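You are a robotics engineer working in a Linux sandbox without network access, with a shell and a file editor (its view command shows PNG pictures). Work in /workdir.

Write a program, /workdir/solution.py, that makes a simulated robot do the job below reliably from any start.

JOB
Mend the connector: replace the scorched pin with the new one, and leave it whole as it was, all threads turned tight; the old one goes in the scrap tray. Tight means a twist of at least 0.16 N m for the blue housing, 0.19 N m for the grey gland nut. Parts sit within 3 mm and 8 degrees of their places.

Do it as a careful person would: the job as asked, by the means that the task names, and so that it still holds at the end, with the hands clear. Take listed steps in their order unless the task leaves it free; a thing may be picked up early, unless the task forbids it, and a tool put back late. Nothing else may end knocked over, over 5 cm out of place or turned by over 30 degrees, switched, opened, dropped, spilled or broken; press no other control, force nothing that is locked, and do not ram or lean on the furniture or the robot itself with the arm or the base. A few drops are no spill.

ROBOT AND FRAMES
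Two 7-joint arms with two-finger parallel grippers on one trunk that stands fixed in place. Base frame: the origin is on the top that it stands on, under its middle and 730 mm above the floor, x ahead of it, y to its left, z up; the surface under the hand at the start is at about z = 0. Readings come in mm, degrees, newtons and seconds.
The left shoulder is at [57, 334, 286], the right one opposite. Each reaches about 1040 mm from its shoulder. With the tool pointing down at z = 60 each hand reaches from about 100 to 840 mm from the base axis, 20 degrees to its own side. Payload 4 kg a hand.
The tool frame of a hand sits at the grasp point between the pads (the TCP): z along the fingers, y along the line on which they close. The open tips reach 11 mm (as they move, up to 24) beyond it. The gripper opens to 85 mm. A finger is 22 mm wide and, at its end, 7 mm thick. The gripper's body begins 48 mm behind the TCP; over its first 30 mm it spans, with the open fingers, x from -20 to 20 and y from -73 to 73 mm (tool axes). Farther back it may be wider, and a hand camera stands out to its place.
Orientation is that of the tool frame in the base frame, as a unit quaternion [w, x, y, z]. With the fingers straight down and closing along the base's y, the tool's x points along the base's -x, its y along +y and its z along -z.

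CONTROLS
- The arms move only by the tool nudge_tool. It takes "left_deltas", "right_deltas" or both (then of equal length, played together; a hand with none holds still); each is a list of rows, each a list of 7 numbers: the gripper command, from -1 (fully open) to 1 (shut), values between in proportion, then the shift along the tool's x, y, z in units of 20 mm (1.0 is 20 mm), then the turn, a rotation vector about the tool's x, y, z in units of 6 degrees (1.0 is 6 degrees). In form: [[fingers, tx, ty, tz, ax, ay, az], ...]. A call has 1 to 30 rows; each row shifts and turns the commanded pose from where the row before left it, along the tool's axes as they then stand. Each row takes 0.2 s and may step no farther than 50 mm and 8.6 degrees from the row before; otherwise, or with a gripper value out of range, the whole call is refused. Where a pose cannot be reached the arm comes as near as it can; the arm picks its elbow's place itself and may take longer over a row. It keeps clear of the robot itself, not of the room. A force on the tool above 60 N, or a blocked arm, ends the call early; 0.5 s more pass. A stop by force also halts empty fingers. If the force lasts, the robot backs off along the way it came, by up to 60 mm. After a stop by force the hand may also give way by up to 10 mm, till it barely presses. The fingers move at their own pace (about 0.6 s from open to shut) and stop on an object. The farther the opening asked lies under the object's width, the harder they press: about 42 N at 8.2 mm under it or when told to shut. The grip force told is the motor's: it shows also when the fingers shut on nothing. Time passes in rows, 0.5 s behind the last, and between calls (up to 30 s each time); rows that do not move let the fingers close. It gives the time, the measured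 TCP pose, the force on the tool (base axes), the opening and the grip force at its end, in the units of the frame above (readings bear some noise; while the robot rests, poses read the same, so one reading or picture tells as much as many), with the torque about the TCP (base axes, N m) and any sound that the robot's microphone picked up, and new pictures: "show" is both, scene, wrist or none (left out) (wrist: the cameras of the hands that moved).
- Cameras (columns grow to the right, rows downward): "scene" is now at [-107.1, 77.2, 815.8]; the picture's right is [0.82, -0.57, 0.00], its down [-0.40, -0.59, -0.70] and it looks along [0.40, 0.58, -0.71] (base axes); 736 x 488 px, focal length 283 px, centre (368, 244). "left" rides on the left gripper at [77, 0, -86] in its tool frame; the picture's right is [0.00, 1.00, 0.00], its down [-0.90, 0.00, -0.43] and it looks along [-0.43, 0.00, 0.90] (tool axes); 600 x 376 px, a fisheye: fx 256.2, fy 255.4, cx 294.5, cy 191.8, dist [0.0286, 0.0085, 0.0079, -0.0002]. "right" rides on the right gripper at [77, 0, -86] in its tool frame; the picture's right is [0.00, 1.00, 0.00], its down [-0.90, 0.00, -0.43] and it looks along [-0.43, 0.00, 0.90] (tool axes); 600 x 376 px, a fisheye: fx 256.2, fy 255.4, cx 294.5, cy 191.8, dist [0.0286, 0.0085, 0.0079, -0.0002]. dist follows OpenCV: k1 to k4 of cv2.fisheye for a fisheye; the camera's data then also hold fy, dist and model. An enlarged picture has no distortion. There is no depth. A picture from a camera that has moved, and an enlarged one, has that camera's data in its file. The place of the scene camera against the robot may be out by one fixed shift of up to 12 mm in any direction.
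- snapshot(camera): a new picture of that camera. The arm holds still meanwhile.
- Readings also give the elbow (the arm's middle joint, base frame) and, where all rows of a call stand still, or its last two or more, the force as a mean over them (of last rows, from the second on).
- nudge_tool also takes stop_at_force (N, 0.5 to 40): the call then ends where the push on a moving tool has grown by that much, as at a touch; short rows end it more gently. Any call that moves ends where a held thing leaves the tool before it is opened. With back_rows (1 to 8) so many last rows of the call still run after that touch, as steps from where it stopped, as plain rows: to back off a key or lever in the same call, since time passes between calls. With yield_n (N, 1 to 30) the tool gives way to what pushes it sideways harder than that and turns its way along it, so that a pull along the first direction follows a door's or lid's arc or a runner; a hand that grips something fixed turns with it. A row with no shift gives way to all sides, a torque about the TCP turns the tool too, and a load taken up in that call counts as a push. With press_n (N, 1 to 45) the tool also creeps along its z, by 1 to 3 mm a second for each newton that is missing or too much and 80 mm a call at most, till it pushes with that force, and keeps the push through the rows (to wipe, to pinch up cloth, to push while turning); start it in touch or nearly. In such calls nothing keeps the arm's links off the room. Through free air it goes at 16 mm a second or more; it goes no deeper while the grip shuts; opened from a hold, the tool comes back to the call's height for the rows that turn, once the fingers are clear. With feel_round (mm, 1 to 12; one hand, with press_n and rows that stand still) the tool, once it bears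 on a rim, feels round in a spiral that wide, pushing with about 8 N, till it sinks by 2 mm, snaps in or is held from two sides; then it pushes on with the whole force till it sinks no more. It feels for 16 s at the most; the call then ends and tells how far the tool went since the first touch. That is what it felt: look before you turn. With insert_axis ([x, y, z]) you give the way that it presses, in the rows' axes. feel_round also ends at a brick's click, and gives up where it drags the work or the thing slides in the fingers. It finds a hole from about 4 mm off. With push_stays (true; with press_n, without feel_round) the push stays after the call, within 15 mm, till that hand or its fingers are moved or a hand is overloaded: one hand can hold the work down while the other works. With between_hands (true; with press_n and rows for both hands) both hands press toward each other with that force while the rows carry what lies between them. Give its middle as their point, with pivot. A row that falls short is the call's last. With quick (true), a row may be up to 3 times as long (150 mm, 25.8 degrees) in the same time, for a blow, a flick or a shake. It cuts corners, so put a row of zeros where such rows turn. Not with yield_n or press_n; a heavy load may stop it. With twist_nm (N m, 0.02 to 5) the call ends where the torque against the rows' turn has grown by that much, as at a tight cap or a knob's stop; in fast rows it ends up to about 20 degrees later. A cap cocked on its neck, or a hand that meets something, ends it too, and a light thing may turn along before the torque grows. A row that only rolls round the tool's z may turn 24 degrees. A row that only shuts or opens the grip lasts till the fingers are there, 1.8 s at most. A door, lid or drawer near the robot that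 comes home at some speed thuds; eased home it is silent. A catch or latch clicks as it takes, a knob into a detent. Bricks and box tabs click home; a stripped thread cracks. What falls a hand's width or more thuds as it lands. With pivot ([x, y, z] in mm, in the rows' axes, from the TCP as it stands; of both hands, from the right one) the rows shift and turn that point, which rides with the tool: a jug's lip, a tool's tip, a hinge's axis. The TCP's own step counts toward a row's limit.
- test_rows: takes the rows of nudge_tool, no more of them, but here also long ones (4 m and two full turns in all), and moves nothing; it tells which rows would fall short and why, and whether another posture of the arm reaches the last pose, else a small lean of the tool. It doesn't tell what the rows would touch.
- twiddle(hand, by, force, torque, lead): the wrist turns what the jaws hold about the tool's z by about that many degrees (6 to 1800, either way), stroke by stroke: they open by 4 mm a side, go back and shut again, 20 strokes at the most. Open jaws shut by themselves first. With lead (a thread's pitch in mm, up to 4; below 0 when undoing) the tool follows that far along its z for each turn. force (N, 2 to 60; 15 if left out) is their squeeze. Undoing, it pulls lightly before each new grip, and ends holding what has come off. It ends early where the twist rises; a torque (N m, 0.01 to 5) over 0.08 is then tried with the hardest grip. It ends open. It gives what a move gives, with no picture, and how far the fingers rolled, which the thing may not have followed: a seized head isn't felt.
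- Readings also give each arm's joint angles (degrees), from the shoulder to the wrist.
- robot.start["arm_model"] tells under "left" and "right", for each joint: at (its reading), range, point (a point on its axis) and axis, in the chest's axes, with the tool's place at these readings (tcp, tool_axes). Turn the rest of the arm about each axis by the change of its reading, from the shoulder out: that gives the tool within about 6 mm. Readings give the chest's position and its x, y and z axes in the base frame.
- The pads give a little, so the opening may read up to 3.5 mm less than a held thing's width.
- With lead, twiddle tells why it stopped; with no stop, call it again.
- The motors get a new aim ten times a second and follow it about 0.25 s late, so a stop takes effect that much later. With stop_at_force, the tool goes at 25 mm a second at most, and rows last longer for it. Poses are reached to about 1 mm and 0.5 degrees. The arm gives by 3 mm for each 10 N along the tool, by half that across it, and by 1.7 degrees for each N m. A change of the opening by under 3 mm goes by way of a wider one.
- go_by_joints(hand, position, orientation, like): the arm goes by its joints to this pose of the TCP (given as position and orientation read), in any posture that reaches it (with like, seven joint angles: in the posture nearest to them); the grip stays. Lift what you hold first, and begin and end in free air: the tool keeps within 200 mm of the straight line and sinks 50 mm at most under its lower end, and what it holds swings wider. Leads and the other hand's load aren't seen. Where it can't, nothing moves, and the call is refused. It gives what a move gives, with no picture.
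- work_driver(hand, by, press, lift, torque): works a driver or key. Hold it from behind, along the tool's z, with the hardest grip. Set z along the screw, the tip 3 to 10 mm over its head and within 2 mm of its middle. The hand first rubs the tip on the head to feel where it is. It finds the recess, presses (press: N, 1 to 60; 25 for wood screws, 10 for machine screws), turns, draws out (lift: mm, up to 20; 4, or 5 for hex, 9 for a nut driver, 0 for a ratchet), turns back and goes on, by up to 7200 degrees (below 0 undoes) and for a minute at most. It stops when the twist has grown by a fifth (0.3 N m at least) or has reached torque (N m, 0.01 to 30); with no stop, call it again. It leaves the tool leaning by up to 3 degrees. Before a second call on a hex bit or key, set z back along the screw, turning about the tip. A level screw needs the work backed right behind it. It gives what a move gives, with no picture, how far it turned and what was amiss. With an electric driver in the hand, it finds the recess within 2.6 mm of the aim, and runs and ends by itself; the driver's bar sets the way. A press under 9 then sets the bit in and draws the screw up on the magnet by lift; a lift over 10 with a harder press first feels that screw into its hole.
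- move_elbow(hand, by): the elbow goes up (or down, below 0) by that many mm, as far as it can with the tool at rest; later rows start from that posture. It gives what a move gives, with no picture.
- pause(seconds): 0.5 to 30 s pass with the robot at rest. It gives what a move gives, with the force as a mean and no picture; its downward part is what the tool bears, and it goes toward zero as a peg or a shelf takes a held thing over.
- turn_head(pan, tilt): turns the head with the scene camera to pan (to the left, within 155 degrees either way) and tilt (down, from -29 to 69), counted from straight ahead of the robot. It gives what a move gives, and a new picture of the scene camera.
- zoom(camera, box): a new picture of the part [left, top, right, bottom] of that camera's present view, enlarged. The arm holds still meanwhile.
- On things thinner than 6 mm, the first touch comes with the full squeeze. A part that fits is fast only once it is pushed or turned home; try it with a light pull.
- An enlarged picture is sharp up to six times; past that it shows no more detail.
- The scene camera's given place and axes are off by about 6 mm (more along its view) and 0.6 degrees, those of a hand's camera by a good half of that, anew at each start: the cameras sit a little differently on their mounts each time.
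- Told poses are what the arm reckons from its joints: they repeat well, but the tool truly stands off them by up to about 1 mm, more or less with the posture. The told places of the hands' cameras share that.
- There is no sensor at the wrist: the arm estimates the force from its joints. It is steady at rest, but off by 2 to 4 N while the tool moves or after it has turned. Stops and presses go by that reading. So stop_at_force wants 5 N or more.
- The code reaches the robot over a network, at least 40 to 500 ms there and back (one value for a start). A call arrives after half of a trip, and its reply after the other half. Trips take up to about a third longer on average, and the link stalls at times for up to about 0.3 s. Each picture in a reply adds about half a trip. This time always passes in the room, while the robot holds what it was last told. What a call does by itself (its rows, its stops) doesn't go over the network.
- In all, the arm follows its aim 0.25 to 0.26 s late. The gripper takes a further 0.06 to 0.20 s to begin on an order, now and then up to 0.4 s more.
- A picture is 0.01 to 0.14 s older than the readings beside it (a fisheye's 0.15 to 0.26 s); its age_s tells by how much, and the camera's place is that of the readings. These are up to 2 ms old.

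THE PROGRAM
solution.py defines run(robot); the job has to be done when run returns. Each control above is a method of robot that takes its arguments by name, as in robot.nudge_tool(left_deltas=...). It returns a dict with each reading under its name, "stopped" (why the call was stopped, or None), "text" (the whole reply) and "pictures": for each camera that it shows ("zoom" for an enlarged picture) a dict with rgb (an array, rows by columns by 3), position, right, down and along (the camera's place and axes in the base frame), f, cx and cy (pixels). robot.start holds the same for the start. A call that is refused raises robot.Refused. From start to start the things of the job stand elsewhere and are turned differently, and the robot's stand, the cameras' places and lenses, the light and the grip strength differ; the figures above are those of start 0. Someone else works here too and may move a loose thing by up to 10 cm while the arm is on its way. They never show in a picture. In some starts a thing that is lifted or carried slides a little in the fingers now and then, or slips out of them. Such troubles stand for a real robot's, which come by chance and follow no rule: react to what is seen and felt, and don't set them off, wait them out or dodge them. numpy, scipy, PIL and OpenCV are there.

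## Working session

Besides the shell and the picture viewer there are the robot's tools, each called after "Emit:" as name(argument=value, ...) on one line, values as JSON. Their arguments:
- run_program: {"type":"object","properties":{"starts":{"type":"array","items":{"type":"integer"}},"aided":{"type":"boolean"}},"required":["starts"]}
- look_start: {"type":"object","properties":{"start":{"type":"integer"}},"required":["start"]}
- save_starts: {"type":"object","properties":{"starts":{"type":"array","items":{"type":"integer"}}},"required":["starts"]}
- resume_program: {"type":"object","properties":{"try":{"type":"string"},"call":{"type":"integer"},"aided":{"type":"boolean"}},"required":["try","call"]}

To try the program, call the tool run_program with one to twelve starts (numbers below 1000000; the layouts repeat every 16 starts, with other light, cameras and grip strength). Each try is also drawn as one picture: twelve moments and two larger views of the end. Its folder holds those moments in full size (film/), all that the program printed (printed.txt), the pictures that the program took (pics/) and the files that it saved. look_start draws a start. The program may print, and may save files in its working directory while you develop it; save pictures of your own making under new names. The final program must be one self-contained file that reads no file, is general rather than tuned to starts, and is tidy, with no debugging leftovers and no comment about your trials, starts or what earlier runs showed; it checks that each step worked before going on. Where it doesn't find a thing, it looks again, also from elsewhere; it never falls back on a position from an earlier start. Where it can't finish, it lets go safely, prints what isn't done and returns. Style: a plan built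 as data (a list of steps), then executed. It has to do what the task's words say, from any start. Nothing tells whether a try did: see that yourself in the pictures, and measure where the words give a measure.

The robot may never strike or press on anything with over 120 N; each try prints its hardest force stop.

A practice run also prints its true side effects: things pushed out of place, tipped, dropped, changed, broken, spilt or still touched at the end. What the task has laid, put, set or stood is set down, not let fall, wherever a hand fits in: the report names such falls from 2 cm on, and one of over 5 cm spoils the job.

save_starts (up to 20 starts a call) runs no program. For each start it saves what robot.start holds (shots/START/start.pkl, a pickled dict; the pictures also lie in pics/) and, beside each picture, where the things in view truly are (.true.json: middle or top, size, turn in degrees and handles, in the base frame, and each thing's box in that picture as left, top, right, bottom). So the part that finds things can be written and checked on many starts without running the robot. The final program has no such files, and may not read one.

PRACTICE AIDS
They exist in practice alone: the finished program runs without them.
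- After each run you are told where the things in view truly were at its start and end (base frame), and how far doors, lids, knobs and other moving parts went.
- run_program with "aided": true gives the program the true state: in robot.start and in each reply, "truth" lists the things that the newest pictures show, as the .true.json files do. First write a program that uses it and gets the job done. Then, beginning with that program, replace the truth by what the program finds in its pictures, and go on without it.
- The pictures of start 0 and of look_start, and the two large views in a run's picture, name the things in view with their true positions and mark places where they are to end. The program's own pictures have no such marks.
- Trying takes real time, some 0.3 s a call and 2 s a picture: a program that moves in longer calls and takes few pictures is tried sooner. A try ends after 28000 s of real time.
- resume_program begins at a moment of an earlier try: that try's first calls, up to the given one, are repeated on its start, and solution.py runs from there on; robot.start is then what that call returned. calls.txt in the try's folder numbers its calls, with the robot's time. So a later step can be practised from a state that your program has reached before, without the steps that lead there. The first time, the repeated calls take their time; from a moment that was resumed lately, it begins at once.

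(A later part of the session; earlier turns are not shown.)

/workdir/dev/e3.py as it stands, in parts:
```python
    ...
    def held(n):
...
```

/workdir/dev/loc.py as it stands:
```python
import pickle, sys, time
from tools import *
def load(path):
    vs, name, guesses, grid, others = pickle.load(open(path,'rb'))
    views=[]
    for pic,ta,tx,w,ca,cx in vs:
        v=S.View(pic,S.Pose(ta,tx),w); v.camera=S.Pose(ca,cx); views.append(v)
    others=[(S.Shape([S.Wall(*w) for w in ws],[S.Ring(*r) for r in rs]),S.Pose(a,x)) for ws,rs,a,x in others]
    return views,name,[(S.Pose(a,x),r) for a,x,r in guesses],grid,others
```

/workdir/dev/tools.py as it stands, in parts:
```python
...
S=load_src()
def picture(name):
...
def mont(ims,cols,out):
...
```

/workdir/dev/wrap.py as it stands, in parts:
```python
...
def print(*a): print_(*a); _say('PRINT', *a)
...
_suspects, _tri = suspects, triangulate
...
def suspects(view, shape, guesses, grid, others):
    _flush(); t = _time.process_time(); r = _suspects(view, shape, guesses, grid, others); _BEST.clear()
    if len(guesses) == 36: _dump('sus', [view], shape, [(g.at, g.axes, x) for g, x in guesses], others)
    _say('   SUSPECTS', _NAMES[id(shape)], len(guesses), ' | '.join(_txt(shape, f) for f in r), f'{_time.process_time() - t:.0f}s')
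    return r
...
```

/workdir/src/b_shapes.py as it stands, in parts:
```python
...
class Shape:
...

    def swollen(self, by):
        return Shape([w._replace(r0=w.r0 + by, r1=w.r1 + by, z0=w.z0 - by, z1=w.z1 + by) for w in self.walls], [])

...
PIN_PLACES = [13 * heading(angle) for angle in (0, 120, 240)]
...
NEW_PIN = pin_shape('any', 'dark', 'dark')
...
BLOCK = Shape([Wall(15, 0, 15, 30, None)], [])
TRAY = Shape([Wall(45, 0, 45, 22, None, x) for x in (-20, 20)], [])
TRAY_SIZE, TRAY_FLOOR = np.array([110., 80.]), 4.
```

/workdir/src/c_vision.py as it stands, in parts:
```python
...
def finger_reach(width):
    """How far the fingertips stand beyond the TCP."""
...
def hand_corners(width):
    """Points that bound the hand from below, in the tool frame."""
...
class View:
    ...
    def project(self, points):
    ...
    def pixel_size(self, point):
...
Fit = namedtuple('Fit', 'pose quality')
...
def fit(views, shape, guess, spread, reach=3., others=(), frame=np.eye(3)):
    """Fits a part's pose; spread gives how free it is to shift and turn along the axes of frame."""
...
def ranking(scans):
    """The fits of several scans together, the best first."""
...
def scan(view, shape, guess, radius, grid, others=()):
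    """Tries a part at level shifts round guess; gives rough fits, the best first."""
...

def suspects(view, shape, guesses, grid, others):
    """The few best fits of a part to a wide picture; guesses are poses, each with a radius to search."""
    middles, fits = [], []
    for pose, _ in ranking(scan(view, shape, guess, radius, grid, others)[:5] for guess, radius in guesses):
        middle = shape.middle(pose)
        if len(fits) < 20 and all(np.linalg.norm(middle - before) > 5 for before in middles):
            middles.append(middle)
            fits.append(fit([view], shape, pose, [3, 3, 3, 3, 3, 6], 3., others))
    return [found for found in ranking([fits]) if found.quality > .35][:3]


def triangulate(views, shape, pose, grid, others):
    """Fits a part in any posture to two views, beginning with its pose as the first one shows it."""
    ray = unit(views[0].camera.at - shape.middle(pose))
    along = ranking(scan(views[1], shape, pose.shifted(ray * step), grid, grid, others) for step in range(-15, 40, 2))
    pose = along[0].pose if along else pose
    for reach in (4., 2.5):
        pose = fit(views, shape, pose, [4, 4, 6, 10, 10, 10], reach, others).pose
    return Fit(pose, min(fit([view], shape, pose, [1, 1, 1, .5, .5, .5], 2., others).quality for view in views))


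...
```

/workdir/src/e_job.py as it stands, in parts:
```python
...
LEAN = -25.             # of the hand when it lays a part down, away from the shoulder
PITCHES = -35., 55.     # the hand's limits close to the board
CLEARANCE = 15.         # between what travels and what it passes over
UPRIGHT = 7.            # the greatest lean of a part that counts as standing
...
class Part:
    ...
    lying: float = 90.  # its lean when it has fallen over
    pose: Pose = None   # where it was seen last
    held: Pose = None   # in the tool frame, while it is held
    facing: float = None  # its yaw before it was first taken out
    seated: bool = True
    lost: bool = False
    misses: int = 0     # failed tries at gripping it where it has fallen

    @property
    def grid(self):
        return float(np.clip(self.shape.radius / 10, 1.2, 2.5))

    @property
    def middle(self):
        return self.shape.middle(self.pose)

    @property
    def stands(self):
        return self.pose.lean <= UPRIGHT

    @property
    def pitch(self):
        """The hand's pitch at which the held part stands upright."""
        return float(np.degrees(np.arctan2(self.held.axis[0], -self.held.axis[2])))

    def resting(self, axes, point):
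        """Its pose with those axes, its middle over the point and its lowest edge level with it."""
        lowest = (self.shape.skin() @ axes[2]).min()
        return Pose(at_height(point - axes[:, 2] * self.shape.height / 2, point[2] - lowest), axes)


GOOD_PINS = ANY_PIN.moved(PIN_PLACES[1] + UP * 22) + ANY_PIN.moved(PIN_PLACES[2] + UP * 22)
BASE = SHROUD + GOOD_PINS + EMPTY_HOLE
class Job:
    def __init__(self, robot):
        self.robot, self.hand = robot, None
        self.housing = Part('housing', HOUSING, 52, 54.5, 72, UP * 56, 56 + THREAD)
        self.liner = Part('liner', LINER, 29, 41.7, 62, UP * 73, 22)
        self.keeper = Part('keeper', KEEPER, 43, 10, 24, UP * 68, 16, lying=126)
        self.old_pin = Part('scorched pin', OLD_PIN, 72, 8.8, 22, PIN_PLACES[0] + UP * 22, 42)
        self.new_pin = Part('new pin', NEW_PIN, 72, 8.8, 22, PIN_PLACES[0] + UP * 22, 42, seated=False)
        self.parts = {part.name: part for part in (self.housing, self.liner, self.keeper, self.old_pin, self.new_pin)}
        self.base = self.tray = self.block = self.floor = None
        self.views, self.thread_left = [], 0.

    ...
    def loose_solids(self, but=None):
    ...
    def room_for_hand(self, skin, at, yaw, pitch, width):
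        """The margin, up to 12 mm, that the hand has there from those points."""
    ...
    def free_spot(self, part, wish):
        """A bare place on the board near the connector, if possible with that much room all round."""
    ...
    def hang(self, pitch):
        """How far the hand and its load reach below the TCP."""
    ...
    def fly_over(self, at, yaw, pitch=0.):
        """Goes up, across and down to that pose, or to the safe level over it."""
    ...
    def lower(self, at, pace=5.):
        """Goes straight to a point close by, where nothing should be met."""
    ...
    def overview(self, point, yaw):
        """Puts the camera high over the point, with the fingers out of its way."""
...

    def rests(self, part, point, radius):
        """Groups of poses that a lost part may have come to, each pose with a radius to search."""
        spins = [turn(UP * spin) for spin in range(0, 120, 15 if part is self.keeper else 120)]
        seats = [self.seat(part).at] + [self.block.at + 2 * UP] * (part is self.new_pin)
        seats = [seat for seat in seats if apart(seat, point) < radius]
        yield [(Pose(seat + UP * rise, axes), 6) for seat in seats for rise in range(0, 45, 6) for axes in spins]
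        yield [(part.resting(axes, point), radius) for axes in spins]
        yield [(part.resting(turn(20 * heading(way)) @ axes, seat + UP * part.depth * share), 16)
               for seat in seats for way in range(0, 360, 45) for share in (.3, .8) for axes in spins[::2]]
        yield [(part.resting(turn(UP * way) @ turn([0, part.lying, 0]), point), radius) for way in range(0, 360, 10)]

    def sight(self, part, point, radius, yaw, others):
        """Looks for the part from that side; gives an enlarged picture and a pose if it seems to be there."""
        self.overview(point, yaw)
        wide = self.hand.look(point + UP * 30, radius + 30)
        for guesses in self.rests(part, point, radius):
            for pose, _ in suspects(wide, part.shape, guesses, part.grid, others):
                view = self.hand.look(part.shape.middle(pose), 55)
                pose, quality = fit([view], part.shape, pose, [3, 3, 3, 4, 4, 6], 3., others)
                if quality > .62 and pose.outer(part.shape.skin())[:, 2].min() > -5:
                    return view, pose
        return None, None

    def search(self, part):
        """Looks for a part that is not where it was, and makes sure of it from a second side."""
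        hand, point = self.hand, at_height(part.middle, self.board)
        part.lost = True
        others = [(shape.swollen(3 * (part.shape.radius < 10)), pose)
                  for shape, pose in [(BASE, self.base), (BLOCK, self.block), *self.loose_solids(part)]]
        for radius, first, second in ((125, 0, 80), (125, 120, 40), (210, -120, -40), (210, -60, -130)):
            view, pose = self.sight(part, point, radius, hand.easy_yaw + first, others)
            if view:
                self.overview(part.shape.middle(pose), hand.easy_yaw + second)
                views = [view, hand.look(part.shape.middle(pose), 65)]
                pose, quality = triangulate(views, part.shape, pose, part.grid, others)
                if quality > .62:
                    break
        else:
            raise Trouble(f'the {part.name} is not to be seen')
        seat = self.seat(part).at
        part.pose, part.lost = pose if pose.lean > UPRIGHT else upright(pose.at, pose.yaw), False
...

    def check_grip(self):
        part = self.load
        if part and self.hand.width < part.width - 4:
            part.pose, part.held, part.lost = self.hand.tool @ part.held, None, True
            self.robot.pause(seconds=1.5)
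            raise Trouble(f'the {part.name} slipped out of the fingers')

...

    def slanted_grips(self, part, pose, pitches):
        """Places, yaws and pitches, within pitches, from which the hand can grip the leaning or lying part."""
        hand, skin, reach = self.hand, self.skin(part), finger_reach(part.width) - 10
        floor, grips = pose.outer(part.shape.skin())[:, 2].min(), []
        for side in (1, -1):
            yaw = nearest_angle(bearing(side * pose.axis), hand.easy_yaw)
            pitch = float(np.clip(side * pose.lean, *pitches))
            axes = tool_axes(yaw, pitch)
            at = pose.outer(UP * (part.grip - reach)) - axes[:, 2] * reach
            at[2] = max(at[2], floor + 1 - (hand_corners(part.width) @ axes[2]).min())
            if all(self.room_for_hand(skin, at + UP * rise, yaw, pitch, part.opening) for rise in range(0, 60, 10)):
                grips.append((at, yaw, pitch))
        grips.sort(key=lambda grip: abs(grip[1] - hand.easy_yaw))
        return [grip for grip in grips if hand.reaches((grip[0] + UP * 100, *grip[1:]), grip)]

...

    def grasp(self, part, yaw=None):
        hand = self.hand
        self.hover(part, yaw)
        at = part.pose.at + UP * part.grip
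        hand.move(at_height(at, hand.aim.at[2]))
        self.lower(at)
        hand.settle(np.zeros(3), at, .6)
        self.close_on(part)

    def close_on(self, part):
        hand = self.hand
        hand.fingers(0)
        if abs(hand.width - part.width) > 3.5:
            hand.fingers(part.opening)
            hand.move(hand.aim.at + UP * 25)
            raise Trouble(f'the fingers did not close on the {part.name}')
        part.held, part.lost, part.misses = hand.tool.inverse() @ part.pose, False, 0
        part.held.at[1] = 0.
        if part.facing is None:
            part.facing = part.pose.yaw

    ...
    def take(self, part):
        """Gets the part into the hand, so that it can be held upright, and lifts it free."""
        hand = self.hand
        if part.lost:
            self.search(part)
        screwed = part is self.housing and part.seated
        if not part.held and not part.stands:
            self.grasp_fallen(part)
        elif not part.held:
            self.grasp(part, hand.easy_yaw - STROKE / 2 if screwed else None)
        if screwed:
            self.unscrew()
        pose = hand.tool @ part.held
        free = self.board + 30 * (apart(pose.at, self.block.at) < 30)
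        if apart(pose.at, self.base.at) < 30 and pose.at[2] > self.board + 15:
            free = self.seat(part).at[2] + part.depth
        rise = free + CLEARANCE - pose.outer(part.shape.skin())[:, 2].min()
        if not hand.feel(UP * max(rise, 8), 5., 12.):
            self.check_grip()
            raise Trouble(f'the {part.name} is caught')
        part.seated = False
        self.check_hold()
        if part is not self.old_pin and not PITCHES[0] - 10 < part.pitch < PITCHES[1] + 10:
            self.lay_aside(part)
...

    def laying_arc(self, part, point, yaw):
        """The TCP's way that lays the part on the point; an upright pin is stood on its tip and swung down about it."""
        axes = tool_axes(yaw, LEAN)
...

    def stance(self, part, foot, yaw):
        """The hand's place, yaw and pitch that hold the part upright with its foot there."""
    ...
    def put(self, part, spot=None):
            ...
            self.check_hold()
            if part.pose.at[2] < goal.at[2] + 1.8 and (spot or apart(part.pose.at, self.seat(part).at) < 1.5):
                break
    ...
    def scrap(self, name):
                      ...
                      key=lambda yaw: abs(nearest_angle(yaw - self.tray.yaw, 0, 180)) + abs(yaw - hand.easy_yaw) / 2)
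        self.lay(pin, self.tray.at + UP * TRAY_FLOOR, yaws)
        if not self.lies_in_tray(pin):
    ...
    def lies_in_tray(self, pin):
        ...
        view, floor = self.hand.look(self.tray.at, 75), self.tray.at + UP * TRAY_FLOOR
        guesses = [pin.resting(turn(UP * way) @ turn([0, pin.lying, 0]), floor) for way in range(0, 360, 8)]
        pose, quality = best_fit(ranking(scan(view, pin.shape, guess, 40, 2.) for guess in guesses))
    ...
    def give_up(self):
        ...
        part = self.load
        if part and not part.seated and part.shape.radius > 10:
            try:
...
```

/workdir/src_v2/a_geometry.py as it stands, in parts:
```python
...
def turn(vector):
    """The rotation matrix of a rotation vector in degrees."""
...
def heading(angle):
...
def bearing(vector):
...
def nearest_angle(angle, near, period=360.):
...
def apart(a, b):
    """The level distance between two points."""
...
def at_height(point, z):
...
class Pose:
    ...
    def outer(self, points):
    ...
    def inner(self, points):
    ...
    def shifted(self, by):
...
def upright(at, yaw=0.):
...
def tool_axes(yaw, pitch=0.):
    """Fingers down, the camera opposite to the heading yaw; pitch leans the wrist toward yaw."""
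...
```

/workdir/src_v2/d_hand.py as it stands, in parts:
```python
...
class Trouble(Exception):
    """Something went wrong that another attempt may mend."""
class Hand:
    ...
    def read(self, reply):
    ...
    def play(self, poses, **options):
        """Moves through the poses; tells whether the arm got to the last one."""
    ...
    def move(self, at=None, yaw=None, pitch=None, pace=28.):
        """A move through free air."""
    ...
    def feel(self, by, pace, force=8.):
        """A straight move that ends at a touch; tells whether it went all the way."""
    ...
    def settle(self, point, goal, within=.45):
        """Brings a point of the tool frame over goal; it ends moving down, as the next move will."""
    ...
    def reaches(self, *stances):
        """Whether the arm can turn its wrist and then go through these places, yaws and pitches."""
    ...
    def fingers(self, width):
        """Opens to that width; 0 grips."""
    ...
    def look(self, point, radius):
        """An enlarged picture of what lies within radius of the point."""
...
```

```bash
cd /workdir && sed -n 244,268p runs/029_start2/log.txt | cut -c1-250; grep -n "LOCATE\|PRINT\|T new pin" runs/029_start2/log.txt | sed -n 8,40p | cut -c1-200;  grep -n "LOCATE\|PRINT\|T " runs/029_start3/log.txt | awk -F: '$1>220'| cut -c1-200; grep -n "LOCATE\|PRINT\|T " runs/029_start4/log.txt | awk -F: '$1>220'| cut -c1-200
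```

```text
#161 look<sight<search<install zoom 
      fit NEW_PIN x1 q=0.64 at=[349.6, 547.2, 15.2] yaw=159.6 lean=91.5 hand=[41.7, -37.4, 207.9]
#162 move<fly_over<overview<search<install t=316 p=[378.0, 535.9, 223.3] yaw=-51 pit=-0.1 f=[-1.0, -2.0, 0.0] w=84.8 j=[-32, 14, 0, -95] 
#163 look<search<install zoom 
   LOCATE NEW_PIN q=0.88 mid=[379.3, 536.5, 18.9] lean=86 way=-24
#164 reaches<slanted_grips<grasp_fallen<take<inst test_rows every row is in reach
#165 reaches<slanted_grips<grasp_fallen<take<inst test_rows every row is in reach
#166 reaches<slanted_grips<grasp_fallen<take<inst test_rows every row is in reach
#167 reaches<slanted_grips<grasp_fallen<take<inst test_rows every row is in reach
#168 reaches<slanted_grips<grasp_fallen<take<inst test_rows every row is in reach
#169 fingers<grasp_fallen<take<install t=319 p=[378.0, 535.9, 223.4] yaw=-51 pit=-0.1 f=[-1.0, -1.0, 0.0] w=22.0 j=[-32, 14, 0, -95] 
#170 move<fly_over<grasp_fallen<take<install t=325 p=[378.2, 535.6, 223.7] yaw=-204 pit=0.2 f=[-1.0, 1.0, 1.0] w=22.0 j=[-55, 17, -28, 46] 
#171 move<fly_over<grasp_fallen<take<install t=327 p=[411.3, 521.9, 134.4] yaw=-204 pit=-34.7 f=[-1.0, 0.0, 0.0] w=22.0 j=[-23, 44, -18, 18] 
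#172 feel<lower<grasp_fallen<take<install t=331 p=[411.3, 522.9, 48.9] yaw=-204 pit=-34.7 f=[1.0, -1.0, 0.0] w=22.0 j=[-23, 53, -16, 13] 
#173 feel<grasp_fallen<take<install t=333 p=[412.0, 522.5, 45.0] yaw=-204 pit=-34.6 f=[1.0, -1.0, 1.0] w=22.0 j=[-23, 53, -16, 13] stopped in row 5 (left hand): the force on the tool changed by as much as was asked
#174 move<grasp_fallen<take<install t=334 p=[411.8, 522.7, 45.3] yaw=-204 pit=-34.6 f=[0.0, 0.0, 0.0] w=22.0 j=[-23, 53, -16, 13] 
      T new pin [378.0, 539.0, 15.0] -109.0 86 [5.0, 25.0]
#175 fingers<close_on<grasp_fallen<take<install t=335 p=[411.8, 522.7, 45.2] yaw=-204 pit=-34.6 f=[-0.0, 1.0, 0.0] w=0.0 j=[-23, 53, -16, 13] 
#176 fingers<close_on<grasp_fallen<take<install t=336 p=[411.9, 522.7, 45.2] yaw=-204 pit=-34.6 f=[-0.0, 1.0, 1.0] w=22.0 j=[-23, 53, -16, 13] 
#177 move<close_on<grasp_fallen<take<install t=337 p=[411.4, 522.3, 70.3] yaw=-204 pit=-34.6 f=[-1.0, 0.0, -1.0] w=22.0 j=[-23, 50, -17, 15] 
PRINT put in the new pin: the fingers did not close on the new pin
#178 feel<recover t=341 p=[412.4, 522.4, 135.3] yaw=-204 pit=-34.6 f=[1.0, 2.0, 0.0] w=22.0 j=[-23, 44, -17, 18] 
#179 feel<rise<overview<sight<search t=345 p=[412.6, 521.8, 225.3] yaw=-204 pit=-34.6 f=[0.0, -1.0, 0.0] w=22.0 j=[-23, 37, -18, 24] 
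#180 move<fly_over<overview<sight<search t=347 p=[412.8, 521.6, 224.8] yaw=-204 pit=-0.5 f=[1.0, -1.0, 0.0] w=22.0 j=[-48, 20, -27, 42] 
#181 move<fly_over<overview<sight<search t=350 p=[380.4, 536.1, 225.2] yaw=-132 pit=0.0 f=[-1.0, -2.0, 1.0] w=22.0 j=[-41, 15, -10, -18] 
316:   LOCATE NEW_PIN q=0.26 mid=[389.8, 618.0, 64.2] lean=23 way=-136
375:PRINT put in the new pin: the new pin is not to be seen
401:   LOCATE NEW_PIN q=0.66 mid=[377.3, 538.9, 18.1] lean=86 way=-26
416:PRINT put in the new pin: the fingers did not close on the new pin
464:   LOCATE NEW_PIN q=0.24 mid=[390.1, 617.9, 64.2] lean=24 way=-137
523:   LOCATE NEW_PIN q=0.29 mid=[559.8, 529.5, -1.4] lean=90 way=-48
524:PRINT put in the new pin: the new pin is not to be seen
573:   LOCATE NEW_PIN q=0.26 mid=[388.9, 617.4, 65.7] lean=20 way=-136
630:PRINT put in the new pin: the new pin is not to be seen
675:   LOCATE NEW_PIN q=0.18 mid=[390.2, 617.9, 64.6] lean=23 way=-138
736:PRINT put in the new pin: the new pin is not to be seen
779:   LOCATE NEW_PIN q=0.29 mid=[389.3, 618.7, 66.0] lean=22 way=-135
838:PRINT put in the new pin: the new pin is not to be seen
841:PRINT Not done: put in the new pin; put back the pin keeper; put back the liner with the cord clamp; put back the housing; screw the housing tight; screw the gland nut tight
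221:PRINT put in the new pin: the new pin slipped out of the fingers
303:   LOCATE NEW_PIN q=0.19 mid=[406.5, 544.4, 69.5] lean=17 way=-78
330:PRINT put in the new pin: the new pin is not to be seen
384:   LOCATE NEW_PIN q=0.71 mid=[340.2, 403.6, 27.5] lean=94 way=53
385:PRINT put in the new pin: the new pin lies where the hand cannot get at it
439:   LOCATE NEW_PIN q=0.69 mid=[340.9, 405.0, 26.6] lean=91 way=54
440:PRINT put in the new pin: the new pin lies where the hand cannot get at it
494:   LOCATE NEW_PIN q=0.48 mid=[339.8, 405.5, 38.5] lean=91 way=49
521:   LOCATE NEW_PIN q=0.51 mid=[338.4, 408.7, 40.8] lean=88 way=52
541:   LOCATE NEW_PIN q=0.27 mid=[408.1, 538.1, 82.3] lean=16 way=-90
542:PRINT put in the new pin: the new pin is not to be seen
594:   LOCATE NEW_PIN q=0.67 mid=[340.8, 404.9, 26.4] lean=91 way=54
595:PRINT put in the new pin: the new pin lies where the hand cannot get at it
647:   LOCATE NEW_PIN q=0.50 mid=[340.0, 405.7, 38.9] lean=91 way=49
676:   LOCATE NEW_PIN q=0.47 mid=[338.8, 408.5, 42.5] lean=87 way=51
707:PRINT put in the new pin: the new pin is not to be seen
755:   LOCATE NEW_PIN q=0.73 mid=[339.0, 405.9, 34.0] lean=94 way=53
756:PRINT put in the new pin: the new pin lies where the hand cannot get at it
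759:PRINT Not done: put in the new pin; put back the pin keeper; put back the liner with the cord clamp; put back the housing; screw the housing tight; screw the gland nut tight
221:      T new pin [432.0, 382.0, 5.0] 34.0 86 [-5.0, 15.0]
224:PRINT put in the new pin: the new pin slipped out of the fingers
309:   LOCATE NEW_PIN q=0.36 mid=[328.3, 210.6, 9.7] lean=81 way=-43
331:   LOCATE NEW_PIN q=0.48 mid=[411.8, 538.7, 76.5] lean=19 way=-95
332:PRINT put in the new pin: the new pin is not to be seen
384:   LOCATE NEW_PIN q=0.75 mid=[254.5, 472.6, 19.6] lean=82 way=54
385:PRINT put in the new pin: the new pin lies where the hand cannot get at it
409:   LOCATE NEW_PIN q=0.31 mid=[330.2, 410.8, 14.9] lean=89 way=45
487:PRINT put in the new pin: the new pin is not to be seen
513:   LOCATE NEW_PIN q=0.28 mid=[329.7, 411.0, 15.8] lean=89 way=46
558:   LOCATE NEW_PIN q=0.51 mid=[393.0, 546.5, 67.7] lean=12 way=-150
580:   LOCATE NEW_PIN q=0.37 mid=[416.0, 543.6, 71.8] lean=20 way=-133
581:PRINT put in the new pin: the new pin is not to be seen
629:   LOCATE NEW_PIN q=0.38 mid=[290.8, 463.3, 44.7] lean=88 way=46
690:PRINT put in the new pin: the new pin is not to be seen
716:   LOCATE NEW_PIN q=0.27 mid=[329.5, 408.4, 8.4] lean=87 way=46
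800:PRINT put in the new pin: the new pin is not to be seen
826:   LOCATE NEW_PIN q=0.53 mid=[330.5, 412.9, 16.4] lean=89 way=45
849:   LOCATE NEW_PIN q=0.38 mid=[290.4, 462.1, 43.4] lean=91 way=45
880:   LOCATE NEW_PIN q=0.64 mid=[432.1, 382.7, 5.7] lean=88 way=-46
890:      T new pin [432.0, 382.0, 5.0] 29.0 86 [-4.0, 14.0]
893:PRINT put in the new pin: something is in the way of the hand
896:PRINT Not done: put in the new pin; put back the pin keeper; put back the liner with the cord clamp; put back the housing; screw the housing tight; screw the gland nut tight
```

```bash
cd /workdir/dev && ls ../runs/029_start{2,3,4}/sus*.pkl | wc -l && python3 -c "
from loc import *
ims=[]
for s,T in ((2,[378,539,15]),(3,[330,395,45]),(4,[432,382,5])):
    fs=sorted(glob.glob('/workdir/runs/029_start%d/sus*.pkl'%s),key=lambda x:int(x.split('sus')[-1][:-4]))
    print([f.split('/')[-1] for f in fs])
    for f in fs[:3]:
        views,name,g,grid,o=load(f); v=views[0]
        im=np.ascontiguousarray(v.picture['rgb'][:,:,::-1]); u,w=[int(x) for x in v.project(np.array(T,float))]
        im=cv2.copyMakeBorder(im,120,120,120,120,0)[w:w+240,u:u+240]; ims.append(cv2.resize(im,None,fx=1.6,fy=1.6))
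mont(ims,3,'/workdir/tmp/a.png')
"
```

```text
57
['sus160.pkl', 'sus191.pkl', 'sus215.pkl', 'sus228.pkl', 'sus241.pkl', 'sus272.pkl', 'sus294.pkl', 'sus307.pkl', 'sus323.pkl', 'sus346.pkl', 'sus358.pkl', 'sus371.pkl', 'sus394.pkl', 'sus408.pkl', 'sus422.pkl', 'sus443.pkl', 'sus456.pkl']
['sus165.pkl', 'sus176.pkl', 'sus201.pkl', 'sus216.pkl', 'sus226.pkl', 'sus242.pkl', 'sus253.pkl', 'sus268.pkl', 'sus279.pkl', 'sus291.pkl', 'sus317.pkl', 'sus327.pkl', 'sus342.pkl', 'sus352.pkl', 'sus365.pkl', 'sus380.pkl', 'sus395.pkl', 'sus403.pkl']
['sus163.pkl', 'sus174.pkl', 'sus188.pkl', 'sus214.pkl', 'sus225.pkl', 'sus237.pkl', 'sus246.pkl', 'sus259.pkl', 'sus273.pkl', 'sus286.pkl', 'sus296.pkl', 'sus331.pkl', 'sus342.pkl', 'sus356.pkl', 'sus370.pkl', 'sus383.pkl', 'sus393.pkl', 'sus408.pkl', 'sus422.pkl', 'sus435.pkl', 'sus446.pkl', 'sus460.pkl']
```

View /workdir/tmp/a.png

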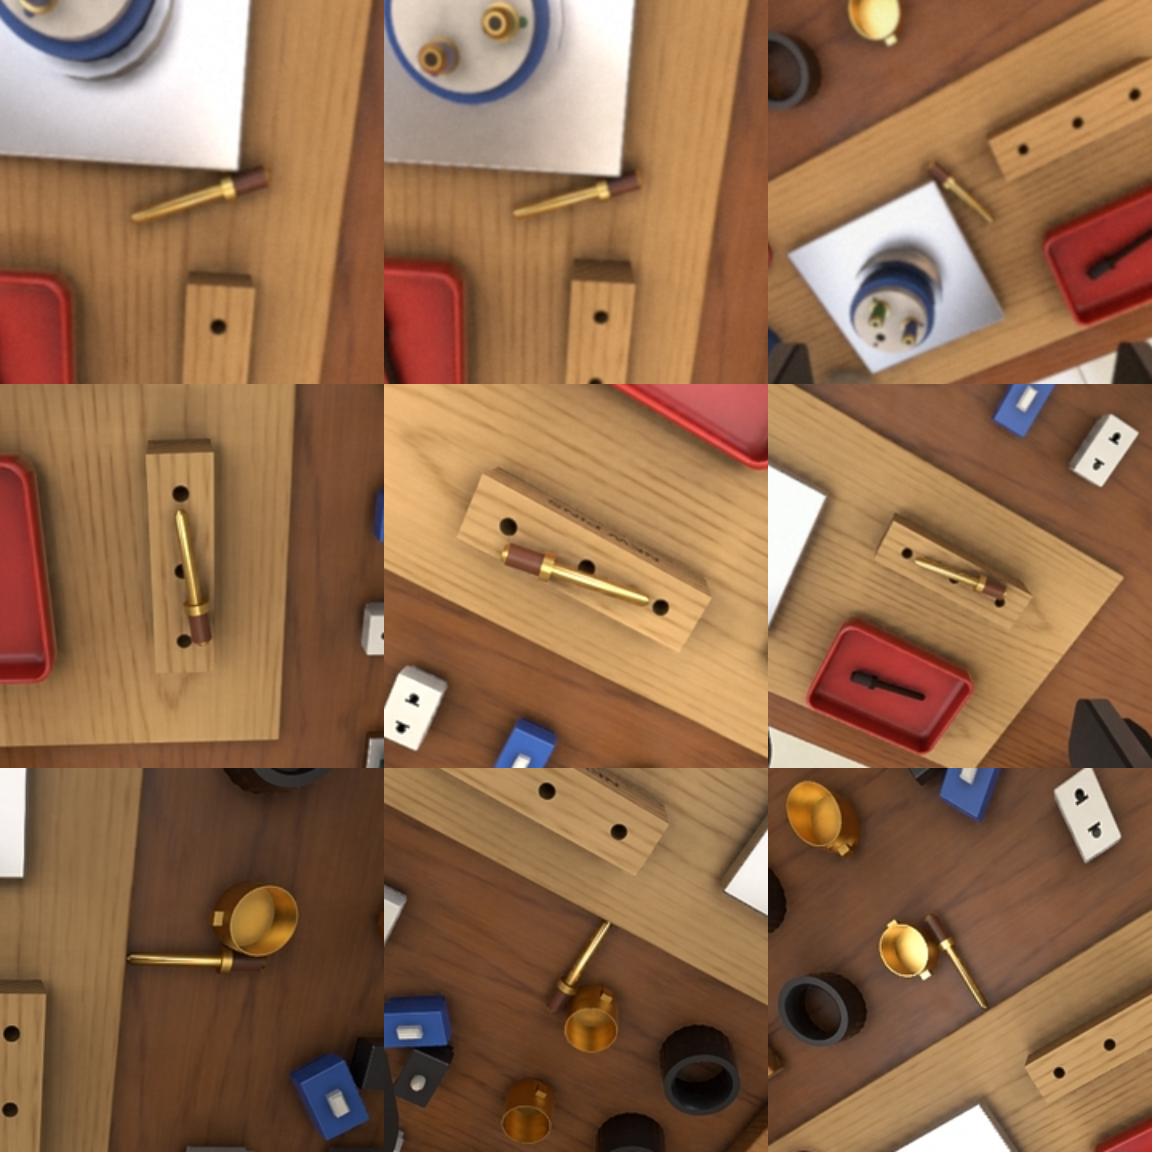

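```bash
cd /workdir && python3 - <<'EOF'
p='src/c_vision.py'; s=open(p).read()
a=s.index('def suspects('); b=s.index('def triangulate(')
s=s[:a]+'''def suspects(view, shape, guesses, grid, others, twins):
    """The few best fits of a part to a wide picture.

    The guesses are poses, each with a radius to search; twins are points on things that look alike.
    """
    tried, fits = [], []
    for pose, _ in ranking(scan(view, shape, guess, radius, grid, others)[:5] for guess, radius in guesses):
        head = pose.outer(UP * shape.height * .85)
        off_twins = np.linalg.norm(view.project(twins) - view.project(head), axis=1) * view.pixel_size(head)
        if len(fits) < 30 and (off_twins > 6).all() and all(np.linalg.norm(head - before) > 5 for before in tried):
            tried.append(head)
            fits.append(fit([view], shape, pose, [3, 3, 3, 3, 3, 6], 3., others))
    return [found for found in ranking([fits]) if found.quality > .35][:4]


'''+s[b:]
open(p,'w').write(s)

p='src/b_shapes.py'; s=open(p).read()
a=s.index('    def swollen('); b=s.index('    def middle(')
s=s[:a]+s[b:]
open(p,'w').write(s)

p='src/e_job.py'; s=open(p).read()
a=s.index('    def rests(self'); b=s.index('    def check_grip(self')
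s=s[:a]+'''    def rests(self, part, point, radius):
        """Groups of poses that a lost part may have come to, each pose with a radius to search."""
        spins = [turn(UP * spin) for spin in range(0, 120, 15 if part is self.keeper else 120)]
        seats = [self.seat(part).at] + [self.block.at + 2 * UP] * (part is self.new_pin)
        seats = [seat for seat in seats if apart(seat, point) < radius]
        yield [(Pose(seat + UP * rise, axes), 6) for seat in seats for rise in range(0, 45, 6) for axes in spins]
        yield [(part.resting(axes, point), radius) for axes in spins]
        yield [(part.resting(turn(20 * heading(way)) @ axes, seat + UP * part.depth * share), 16)
               for seat in seats for way in range(0, 360, 45) for share in (.3, .8) for axes in spins[::2]]
        yield [(part.fallen(way, seat + UP * part.depth), 50) for seat in seats for way in range(0, 360, 10)]
        yield [(part.fallen(way, point), radius) for way in range(0, 360, 10)]

    def twins(self, part):
        """Points along the other pins, if the part is a pin."""
        pins = [self.base @ Pose(place + UP * 22) for place in PIN_PLACES[1:]]
        points = [pose.outer(UP * z) for pose in pins for z in (46, 53, 60)]
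        if part is self.new_pin:
            points += [self.old_pin.pose.outer(UP * z) for z in range(0, 63, 4)]
        return np.array(points)[:None if part.is_pin else 0]

    def sight(self, part, point, radius, others):
        """The best fit of the part from where the hand stands, and the enlarged picture of it."""
        wide, best = self.hand.look(point + UP * 30, radius + 30), (Fit(None, 0.), None)
        for guesses in self.rests(part, point, radius):
            for pose, _ in suspects(wide, part.shape, guesses, part.grid, others, self.twins(part)):
                view, found = self.hand.look(part.shape.middle(pose), 55), Fit(pose, 0.)
                for reach in (3., 1.5):
                    found = fit([view], part.shape, found.pose, [3, 3, 5, 3, 3, 6], reach, others)
                if found.quality > best[0].quality and part.lowest(found.pose) > self.board - 16:
                    best = found, view
                if best[0].quality > .8:
                    return best
        return best

    def search(self, part):
        """Looks for a part that is not where it was, and makes sure of it from a second side."""
        hand, point = self.hand, at_height(part.middle, self.board)
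        part.lost = True
        others = [(BASE, self.base), (BLOCK, self.block), *self.loose_solids(part)]
        for radius, first, second in ((125, 0, 80), (125, 120, 40), (210, -120, -40), (210, -60, -130)):
            self.overview(point, hand.easy_yaw + first)
            (pose, quality), view = self.sight(part, point, radius, others)
            if quality > .55:
                self.overview(part.shape.middle(pose), hand.easy_yaw + second)
                views = [view, hand.look(part.shape.middle(pose), 65)]
                pose, quality = triangulate(views, part.shape, pose, part.grid, others)
                if quality > .62:
                    break
        else:
            raise Trouble(f'the {part.name} is not to be seen')
        seat = self.seat(part).at
        part.pose, part.lost = pose if pose.lean > UPRIGHT else upright(pose.at, pose.yaw), False
        part.seated = part.stands and apart(pose.at, seat) < 6 and pose.at[2] > seat[2] - 6
        if part is self.new_pin and part.stands and pose.at[2] < self.board + 6:
            self.block = part.pose.shifted(-2 * UP)

'''+s[b:]

a=s.index('    def resting(self'); b=s.index('GOOD_PINS =')
s=s[:a]+'''    def lowest(self, pose):
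        return pose.outer(self.shape.skin())[:, 2].min()

    def resting(self, axes, point):
        """Its pose with those axes, its middle over the point and its lowest edge level with it."""
        pose = Pose(point - axes[:, 2] * self.shape.height / 2, axes)
        return pose.shifted(UP * (point[2] - self.lowest(pose)))

    def fallen(self, way, point):
        """Its pose when it lies on the point, its top end toward that heading."""
        return self.resting(turn(UP * way) @ turn([0, self.lying, 0]), point)


'''+s[b:]
s=s.replace('''    @property
    def middle(self):
        return self.shape.middle(self.pose)
''','''    @property
    def is_pin(self):
        return self.shape.radius < 10

    @property
    def middle(self):
        return self.shape.middle(self.pose)
''')
s=s.replace("PIN_PLACES[0] + UP * 22, 42)","PIN_PLACES[0] + UP * 22, 42, lying=86)").replace("PIN_PLACES[0] + UP * 22, 42, seated=False)","PIN_PLACES[0] + UP * 22, 42, lying=86, seated=False)")
s=s.replace("guesses = [pin.resting(turn(UP * way) @ turn([0, pin.lying, 0]), floor) for way in range(0, 360, 8)]","guesses = [pin.fallen(way, floor) for way in range(0, 360, 8)]")
s=s.replace("rise = free + CLEARANCE - pose.outer(part.shape.skin())[:, 2].min()","rise = free + CLEARANCE - part.lowest(pose)")

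a=s.index('    def slanted_grips(self'); b=s.index('    def grasp(self')
s=s[:a]+'''    def slanted_grips(self, part, pose, to_stand):
        """Places, yaws and pitches to grip a leaning or lying part: so as to stand it up, or else from straight above."""
        hand, skin, reach = self.hand, self.skin(part), finger_reach(part.width) - 10
        heights = [part.grip - reach] if to_stand else part.shape.height * np.array([.45, .25, .85])
        grips = []
        for height in heights:
            for side in sorted((1, -1), key=lambda side: -(side * pose.axis) @ heading(hand.easy_yaw)):
                yaw = nearest_angle(bearing(side * pose.axis), hand.easy_yaw)
                pitch = float(np.clip(side * pose.lean, LEAN, -LEAN)) * to_stand
                axes = tool_axes(yaw, pitch)
                at = pose.outer(UP * height) - axes[:, 2] * reach
                at[2] = max(at[2], part.lowest(pose) + 1 - (hand_corners(part.width) @ axes[2]).min())
                if ((not to_stand or PITCHES[0] < pitch - side * pose.lean < PITCHES[1])
                        and all(self.room_for_hand(skin, at + UP * rise, yaw, pitch, part.width + 8) for rise in range(0, 60, 10))
                        and hand.reaches((at + UP * 100, yaw, pitch), (at, yaw, pitch))):
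                    grips.append((at, yaw, pitch))
                    break
        return grips

    def grasp_fallen(self, part):
        """Grips a part that is not upright, in another way after each miss."""
        hand = self.hand
        grips = self.slanted_grips(part, part.pose, True) + self.slanted_grips(part, part.pose, False)
        if not grips:
            part.lost = True
            raise Trouble(f'the {part.name} lies where the hand cannot get at it')
        at, yaw, pitch = grips[part.misses % len(grips)]
        hand.fingers(part.width + 8 if part.is_pin else part.opening)
        self.fly_over(at + UP * 40, yaw, pitch)
        part.lost, part.misses = True, part.misses + 1
        self.lower(at + UP * 8)
        hand.settle(np.zeros(3), at, .6)
        if not hand.feel(-UP * (13 if part.is_pin and part.pose.lean > 60 else 8), 2., 6.):
            hand.move(hand.tool.at + UP * .5)
        self.close_on(part)

'''+s[b:]
s=s.replace("PITCHES = -35., 55.     # the hand's limits close to the board","PITCHES = -25., 68.     # the hand's limits when it stands a part up")
s=s.replace("not PITCHES[0] - 10 < part.pitch < PITCHES[1] + 10:","not PITCHES[0] - 4 < part.pitch < PITCHES[1] + 4:")
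s=s.replace("if abs(hand.width - part.width) > 3.5:","if abs(hand.width - part.width) > 4:")

a=s.index('    def laying_arc(self'); b=s.index('    def stance(self')
s=s[:a]+'''    def laying_arc(self, part, point, yaw, pitch):
        """The TCP's way that lays the part on the point; an upright pin is stood on its tip and swung down about it."""
        axes = tool_axes(yaw, pitch)
        axis, reach = axes @ part.held.axis, part.held.inner(UP * 17)[2]
        toward = heading(yaw) * np.sign(axis @ heading(yaw))
        tilt = np.arctan2(axis @ toward, axis[2])
        if part is not self.old_pin or tilt > np.radians(55):
            at = at_height(point - axes @ part.shape.middle(part.held), point[2] + self.hang(pitch))
            return [at + UP * rise for rise in np.linspace(3, -2, 4)]
        tip = point + UP * 1.5 - toward * part.shape.height / 2
        return [tip + reach * (toward * np.sin(angle) + UP * np.cos(angle)) - axes @ part.held.outer(UP * reach)
                for angle in np.linspace(tilt, np.radians(74), 14)]

    def lay(self, part, point, yaws, pitch):
        """Lays the held part down on the point, at the first of the yaws where the hand is clear and in reach."""
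        hand, skin = self.hand, self.skin(part)
        skin = skin[skin[:, 2] > point[2] + TRAY.height]
        for yaw in yaws:
            arc = self.laying_arc(part, point, yaw, pitch)
            stances = [(at, yaw, pitch) for at in (arc[0], arc[len(arc) // 2], arc[-1])]
            if all(self.room_for_hand(skin, *stance, part.opening) >= 12 for stance in stances) and hand.reaches(*stances):
                break
        else:
            raise Trouble(f'there is no way to lay the {part.name} down')
        self.fly_over(arc[0] + UP * 30, yaw, pitch)
        self.check_grip()
        self.lower(arc[0] + UP * 3)
        hand.play([Pose(at, hand.aim.axes) for at in arc], stop_at_force=12.)
        part.pose = hand.tool @ part.held
        hand.fingers(part.opening)
        part.held, part.lost = None, True
        hand.move(hand.aim.at + UP * 30, pace=10)

    def lay_aside(self, part):
        """Lays a part that is held crosswise on the open board, pointing so that it can be stood up from there."""
        point = self.free_spot(part, 95).at
        pitch = float(np.clip(part.pitch - np.sign(part.pitch) * part.lying, LEAN, -LEAN))
        yaws = (yaw for yaw in self.hand.easy_yaw + np.array([0, 45, -45, 90, -90, 135, -135, 170, -170])
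                if self.slanted_grips(part, part.resting(tool_axes(yaw, pitch) @ part.held.axes, point), True))
        self.lay(part, point, yaws, pitch)

'''+s[b:]
s=s.replace("self.lay(pin, self.tray.at + UP * TRAY_FLOOR, yaws)","self.lay(pin, self.tray.at + UP * TRAY_FLOOR, yaws, LEAN)")
s=s.replace("""            if part.pose.at[2] < goal.at[2] + 1.8 and (spot""","""            if part.pose.at[2] < goal.at[2] + (1.8 if abs(pitch) < 12 else 6) and (spot""")
s=s.replace("if part and not part.seated and part.shape.radius > 10:","if part and not part.seated and not part.is_pin:")
open(p,'w').write(s)

p='/workdir/dev/wrap.py'; s=open(p).read()
s=s.replace("def suspects(view, shape, guesses, grid, others):","def suspects(view, shape, guesses, grid, others, twins):").replace("_suspects(view, shape, guesses, grid, others)","_suspects(view, shape, guesses, grid, others, twins)")
open(p,'w').write(s)
EOF
cat > dev/s3.py <<'EOF'
from loc import *
from multiprocessing import Pool
UP=S.UP
TR={'029_start2':[378,539,15],'029_start3':[330,395,45],'029_start4':[432,382,5]}
def one(f):
    views,name,g,grid,o=load(f); v=views[0]; T=np.array(TR[f.split('/')[-2]],float)
    job=S.Job(None); part=job.new_pin; job.base=o[0][1]; job.block=o[1][1]
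    o=[(S.BASE,job.base),(S.BLOCK,job.block)]+[(sh,p) for sh,(_,p) in zip([S.HOUSING,S.LINER,S.KEEPER,S.OLD_PIN],o[2:])]
    job.old_pin.pose=o[-1][1]
    point=S.at_height(S.NEW_PIN.middle(g[0][0]),job.board); out=f[-22:]+f' r={g[0][2] if len(g[0])>2 else g[0][1]}'
    for gs in list(job.rests(part,point,g[0][1]))[3:]:
        t=time.time(); r=S.suspects(v,part.shape,gs,part.grid,o,job.twins(part))
        out+='  ['+' '.join(f"{'*' if np.linalg.norm(v.project(part.shape.middle(p))-v.project(T))<7 else ''}{q:.2f}" for p,q in r)+f'] {time.time()-t:.0f}s'
    return out
if __name__=='__main__':
    fs=[]
    for s in TR: fs+=sorted(glob.glob(f'/workdir/runs/{s}/sus*.pkl'),key=lambda x:int(x.split('sus')[-1][:-4]))[:4]
    with Pool(2) as p:
        for r in p.imap(one,fs): print(r,flush=True)
EOF
cd dev; OMP_NUM_THREADS=1 python3 s3.py
```

```text
/029_start2/sus160.pkl r=125  [0.52 *0.46 0.45 0.45] 11s  [*0.52 0.48 0.47 0.44] 44s
/029_start2/sus191.pkl r=125  [*0.47 0.46 0.45 0.44] 18s  [0.55 0.46 0.46 0.44] 46s
/029_start2/sus215.pkl r=210  [0.54 0.50 0.48 0.45] 19s  [0.66 0.57 0.56 0.56] 80s
/029_start2/sus228.pkl r=210  [0.54 0.46 0.45 0.44] 21s  [0.57 0.55 0.50 0.50] 81s
/029_start3/sus165.pkl r=125  [*0.57 *0.50 0.49 0.49] 9s  [0.52 0.50 0.49 *0.48] 39s
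/029_start3/sus176.pkl r=125  [*0.57 *0.47 0.45 0.44] 9s  [0.56 0.55 0.54 0.54] 45s
/029_start3/sus201.pkl r=210  [*0.58 *0.57 0.55 0.51] 18s  [0.74 0.58 0.56 0.55] 99s
/029_start3/sus216.pkl r=125  [*0.58 0.55 0.45 *0.45] 12s  [*0.54 0.51 0.49 *0.48] 50s
/029_start4/sus163.pkl r=125  [0.55 0.55 0.50 0.46] 11s  [0.49 0.48 0.48 0.46] 42s
/029_start4/sus174.pkl r=125  [0.60 0.59 0.51 0.51] 11s  [*0.63 0.53 0.53 0.52] 44s
/029_start4/sus188.pkl r=210  [0.69 0.57 0.53 0.53] 16s  [0.89 0.74 0.73 0.68] 90s
/029_start4/sus214.pkl r=125  [0.57 0.55 0.54 0.53] 11s  [0.52 0.50 0.49 0.48] 41s
```

```bash
cd /workdir/dev && python3 -c "
from loc import *
ims=[]
for f in ['029_start2/sus160','029_start3/sus176','029_start4/sus163']:
    views,name,g,grid,o=load('/workdir/runs/'+f+'.pkl'); v=views[0]; c=v.rgb
    im=np.ascontiguousarray(v.picture['rgb'][:,:,::-1]); ims.append(im)
    y=np.log((c[...,1]+10)/(c[...,0]+10))*2+np.log((c[...,1]+10)/(c[...,2]+10))
    ims.append(cv2.cvtColor(np.clip((y+.6)*200,0,255).astype(np.uint8),cv2.COLOR_GRAY2BGR))
    y=(1.6*c[...,1]-.6*c[...,0]-c[...,2])/(c.sum(-1)+30)
    y=(c[...,1]-.5*c[...,0]-.5*c[...,2])
    ims.append(cv2.cvtColor(np.clip((y+10)*5,0,255).astype(np.uint8),cv2.COLOR_GRAY2BGR))
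mont([cv2.resize(i,None,fx=.75,fy=.75,interpolation=cv2.INTER_AREA) for i in ims],3,'/workdir/tmp/a.png')
"
```

```text
(no output)
```

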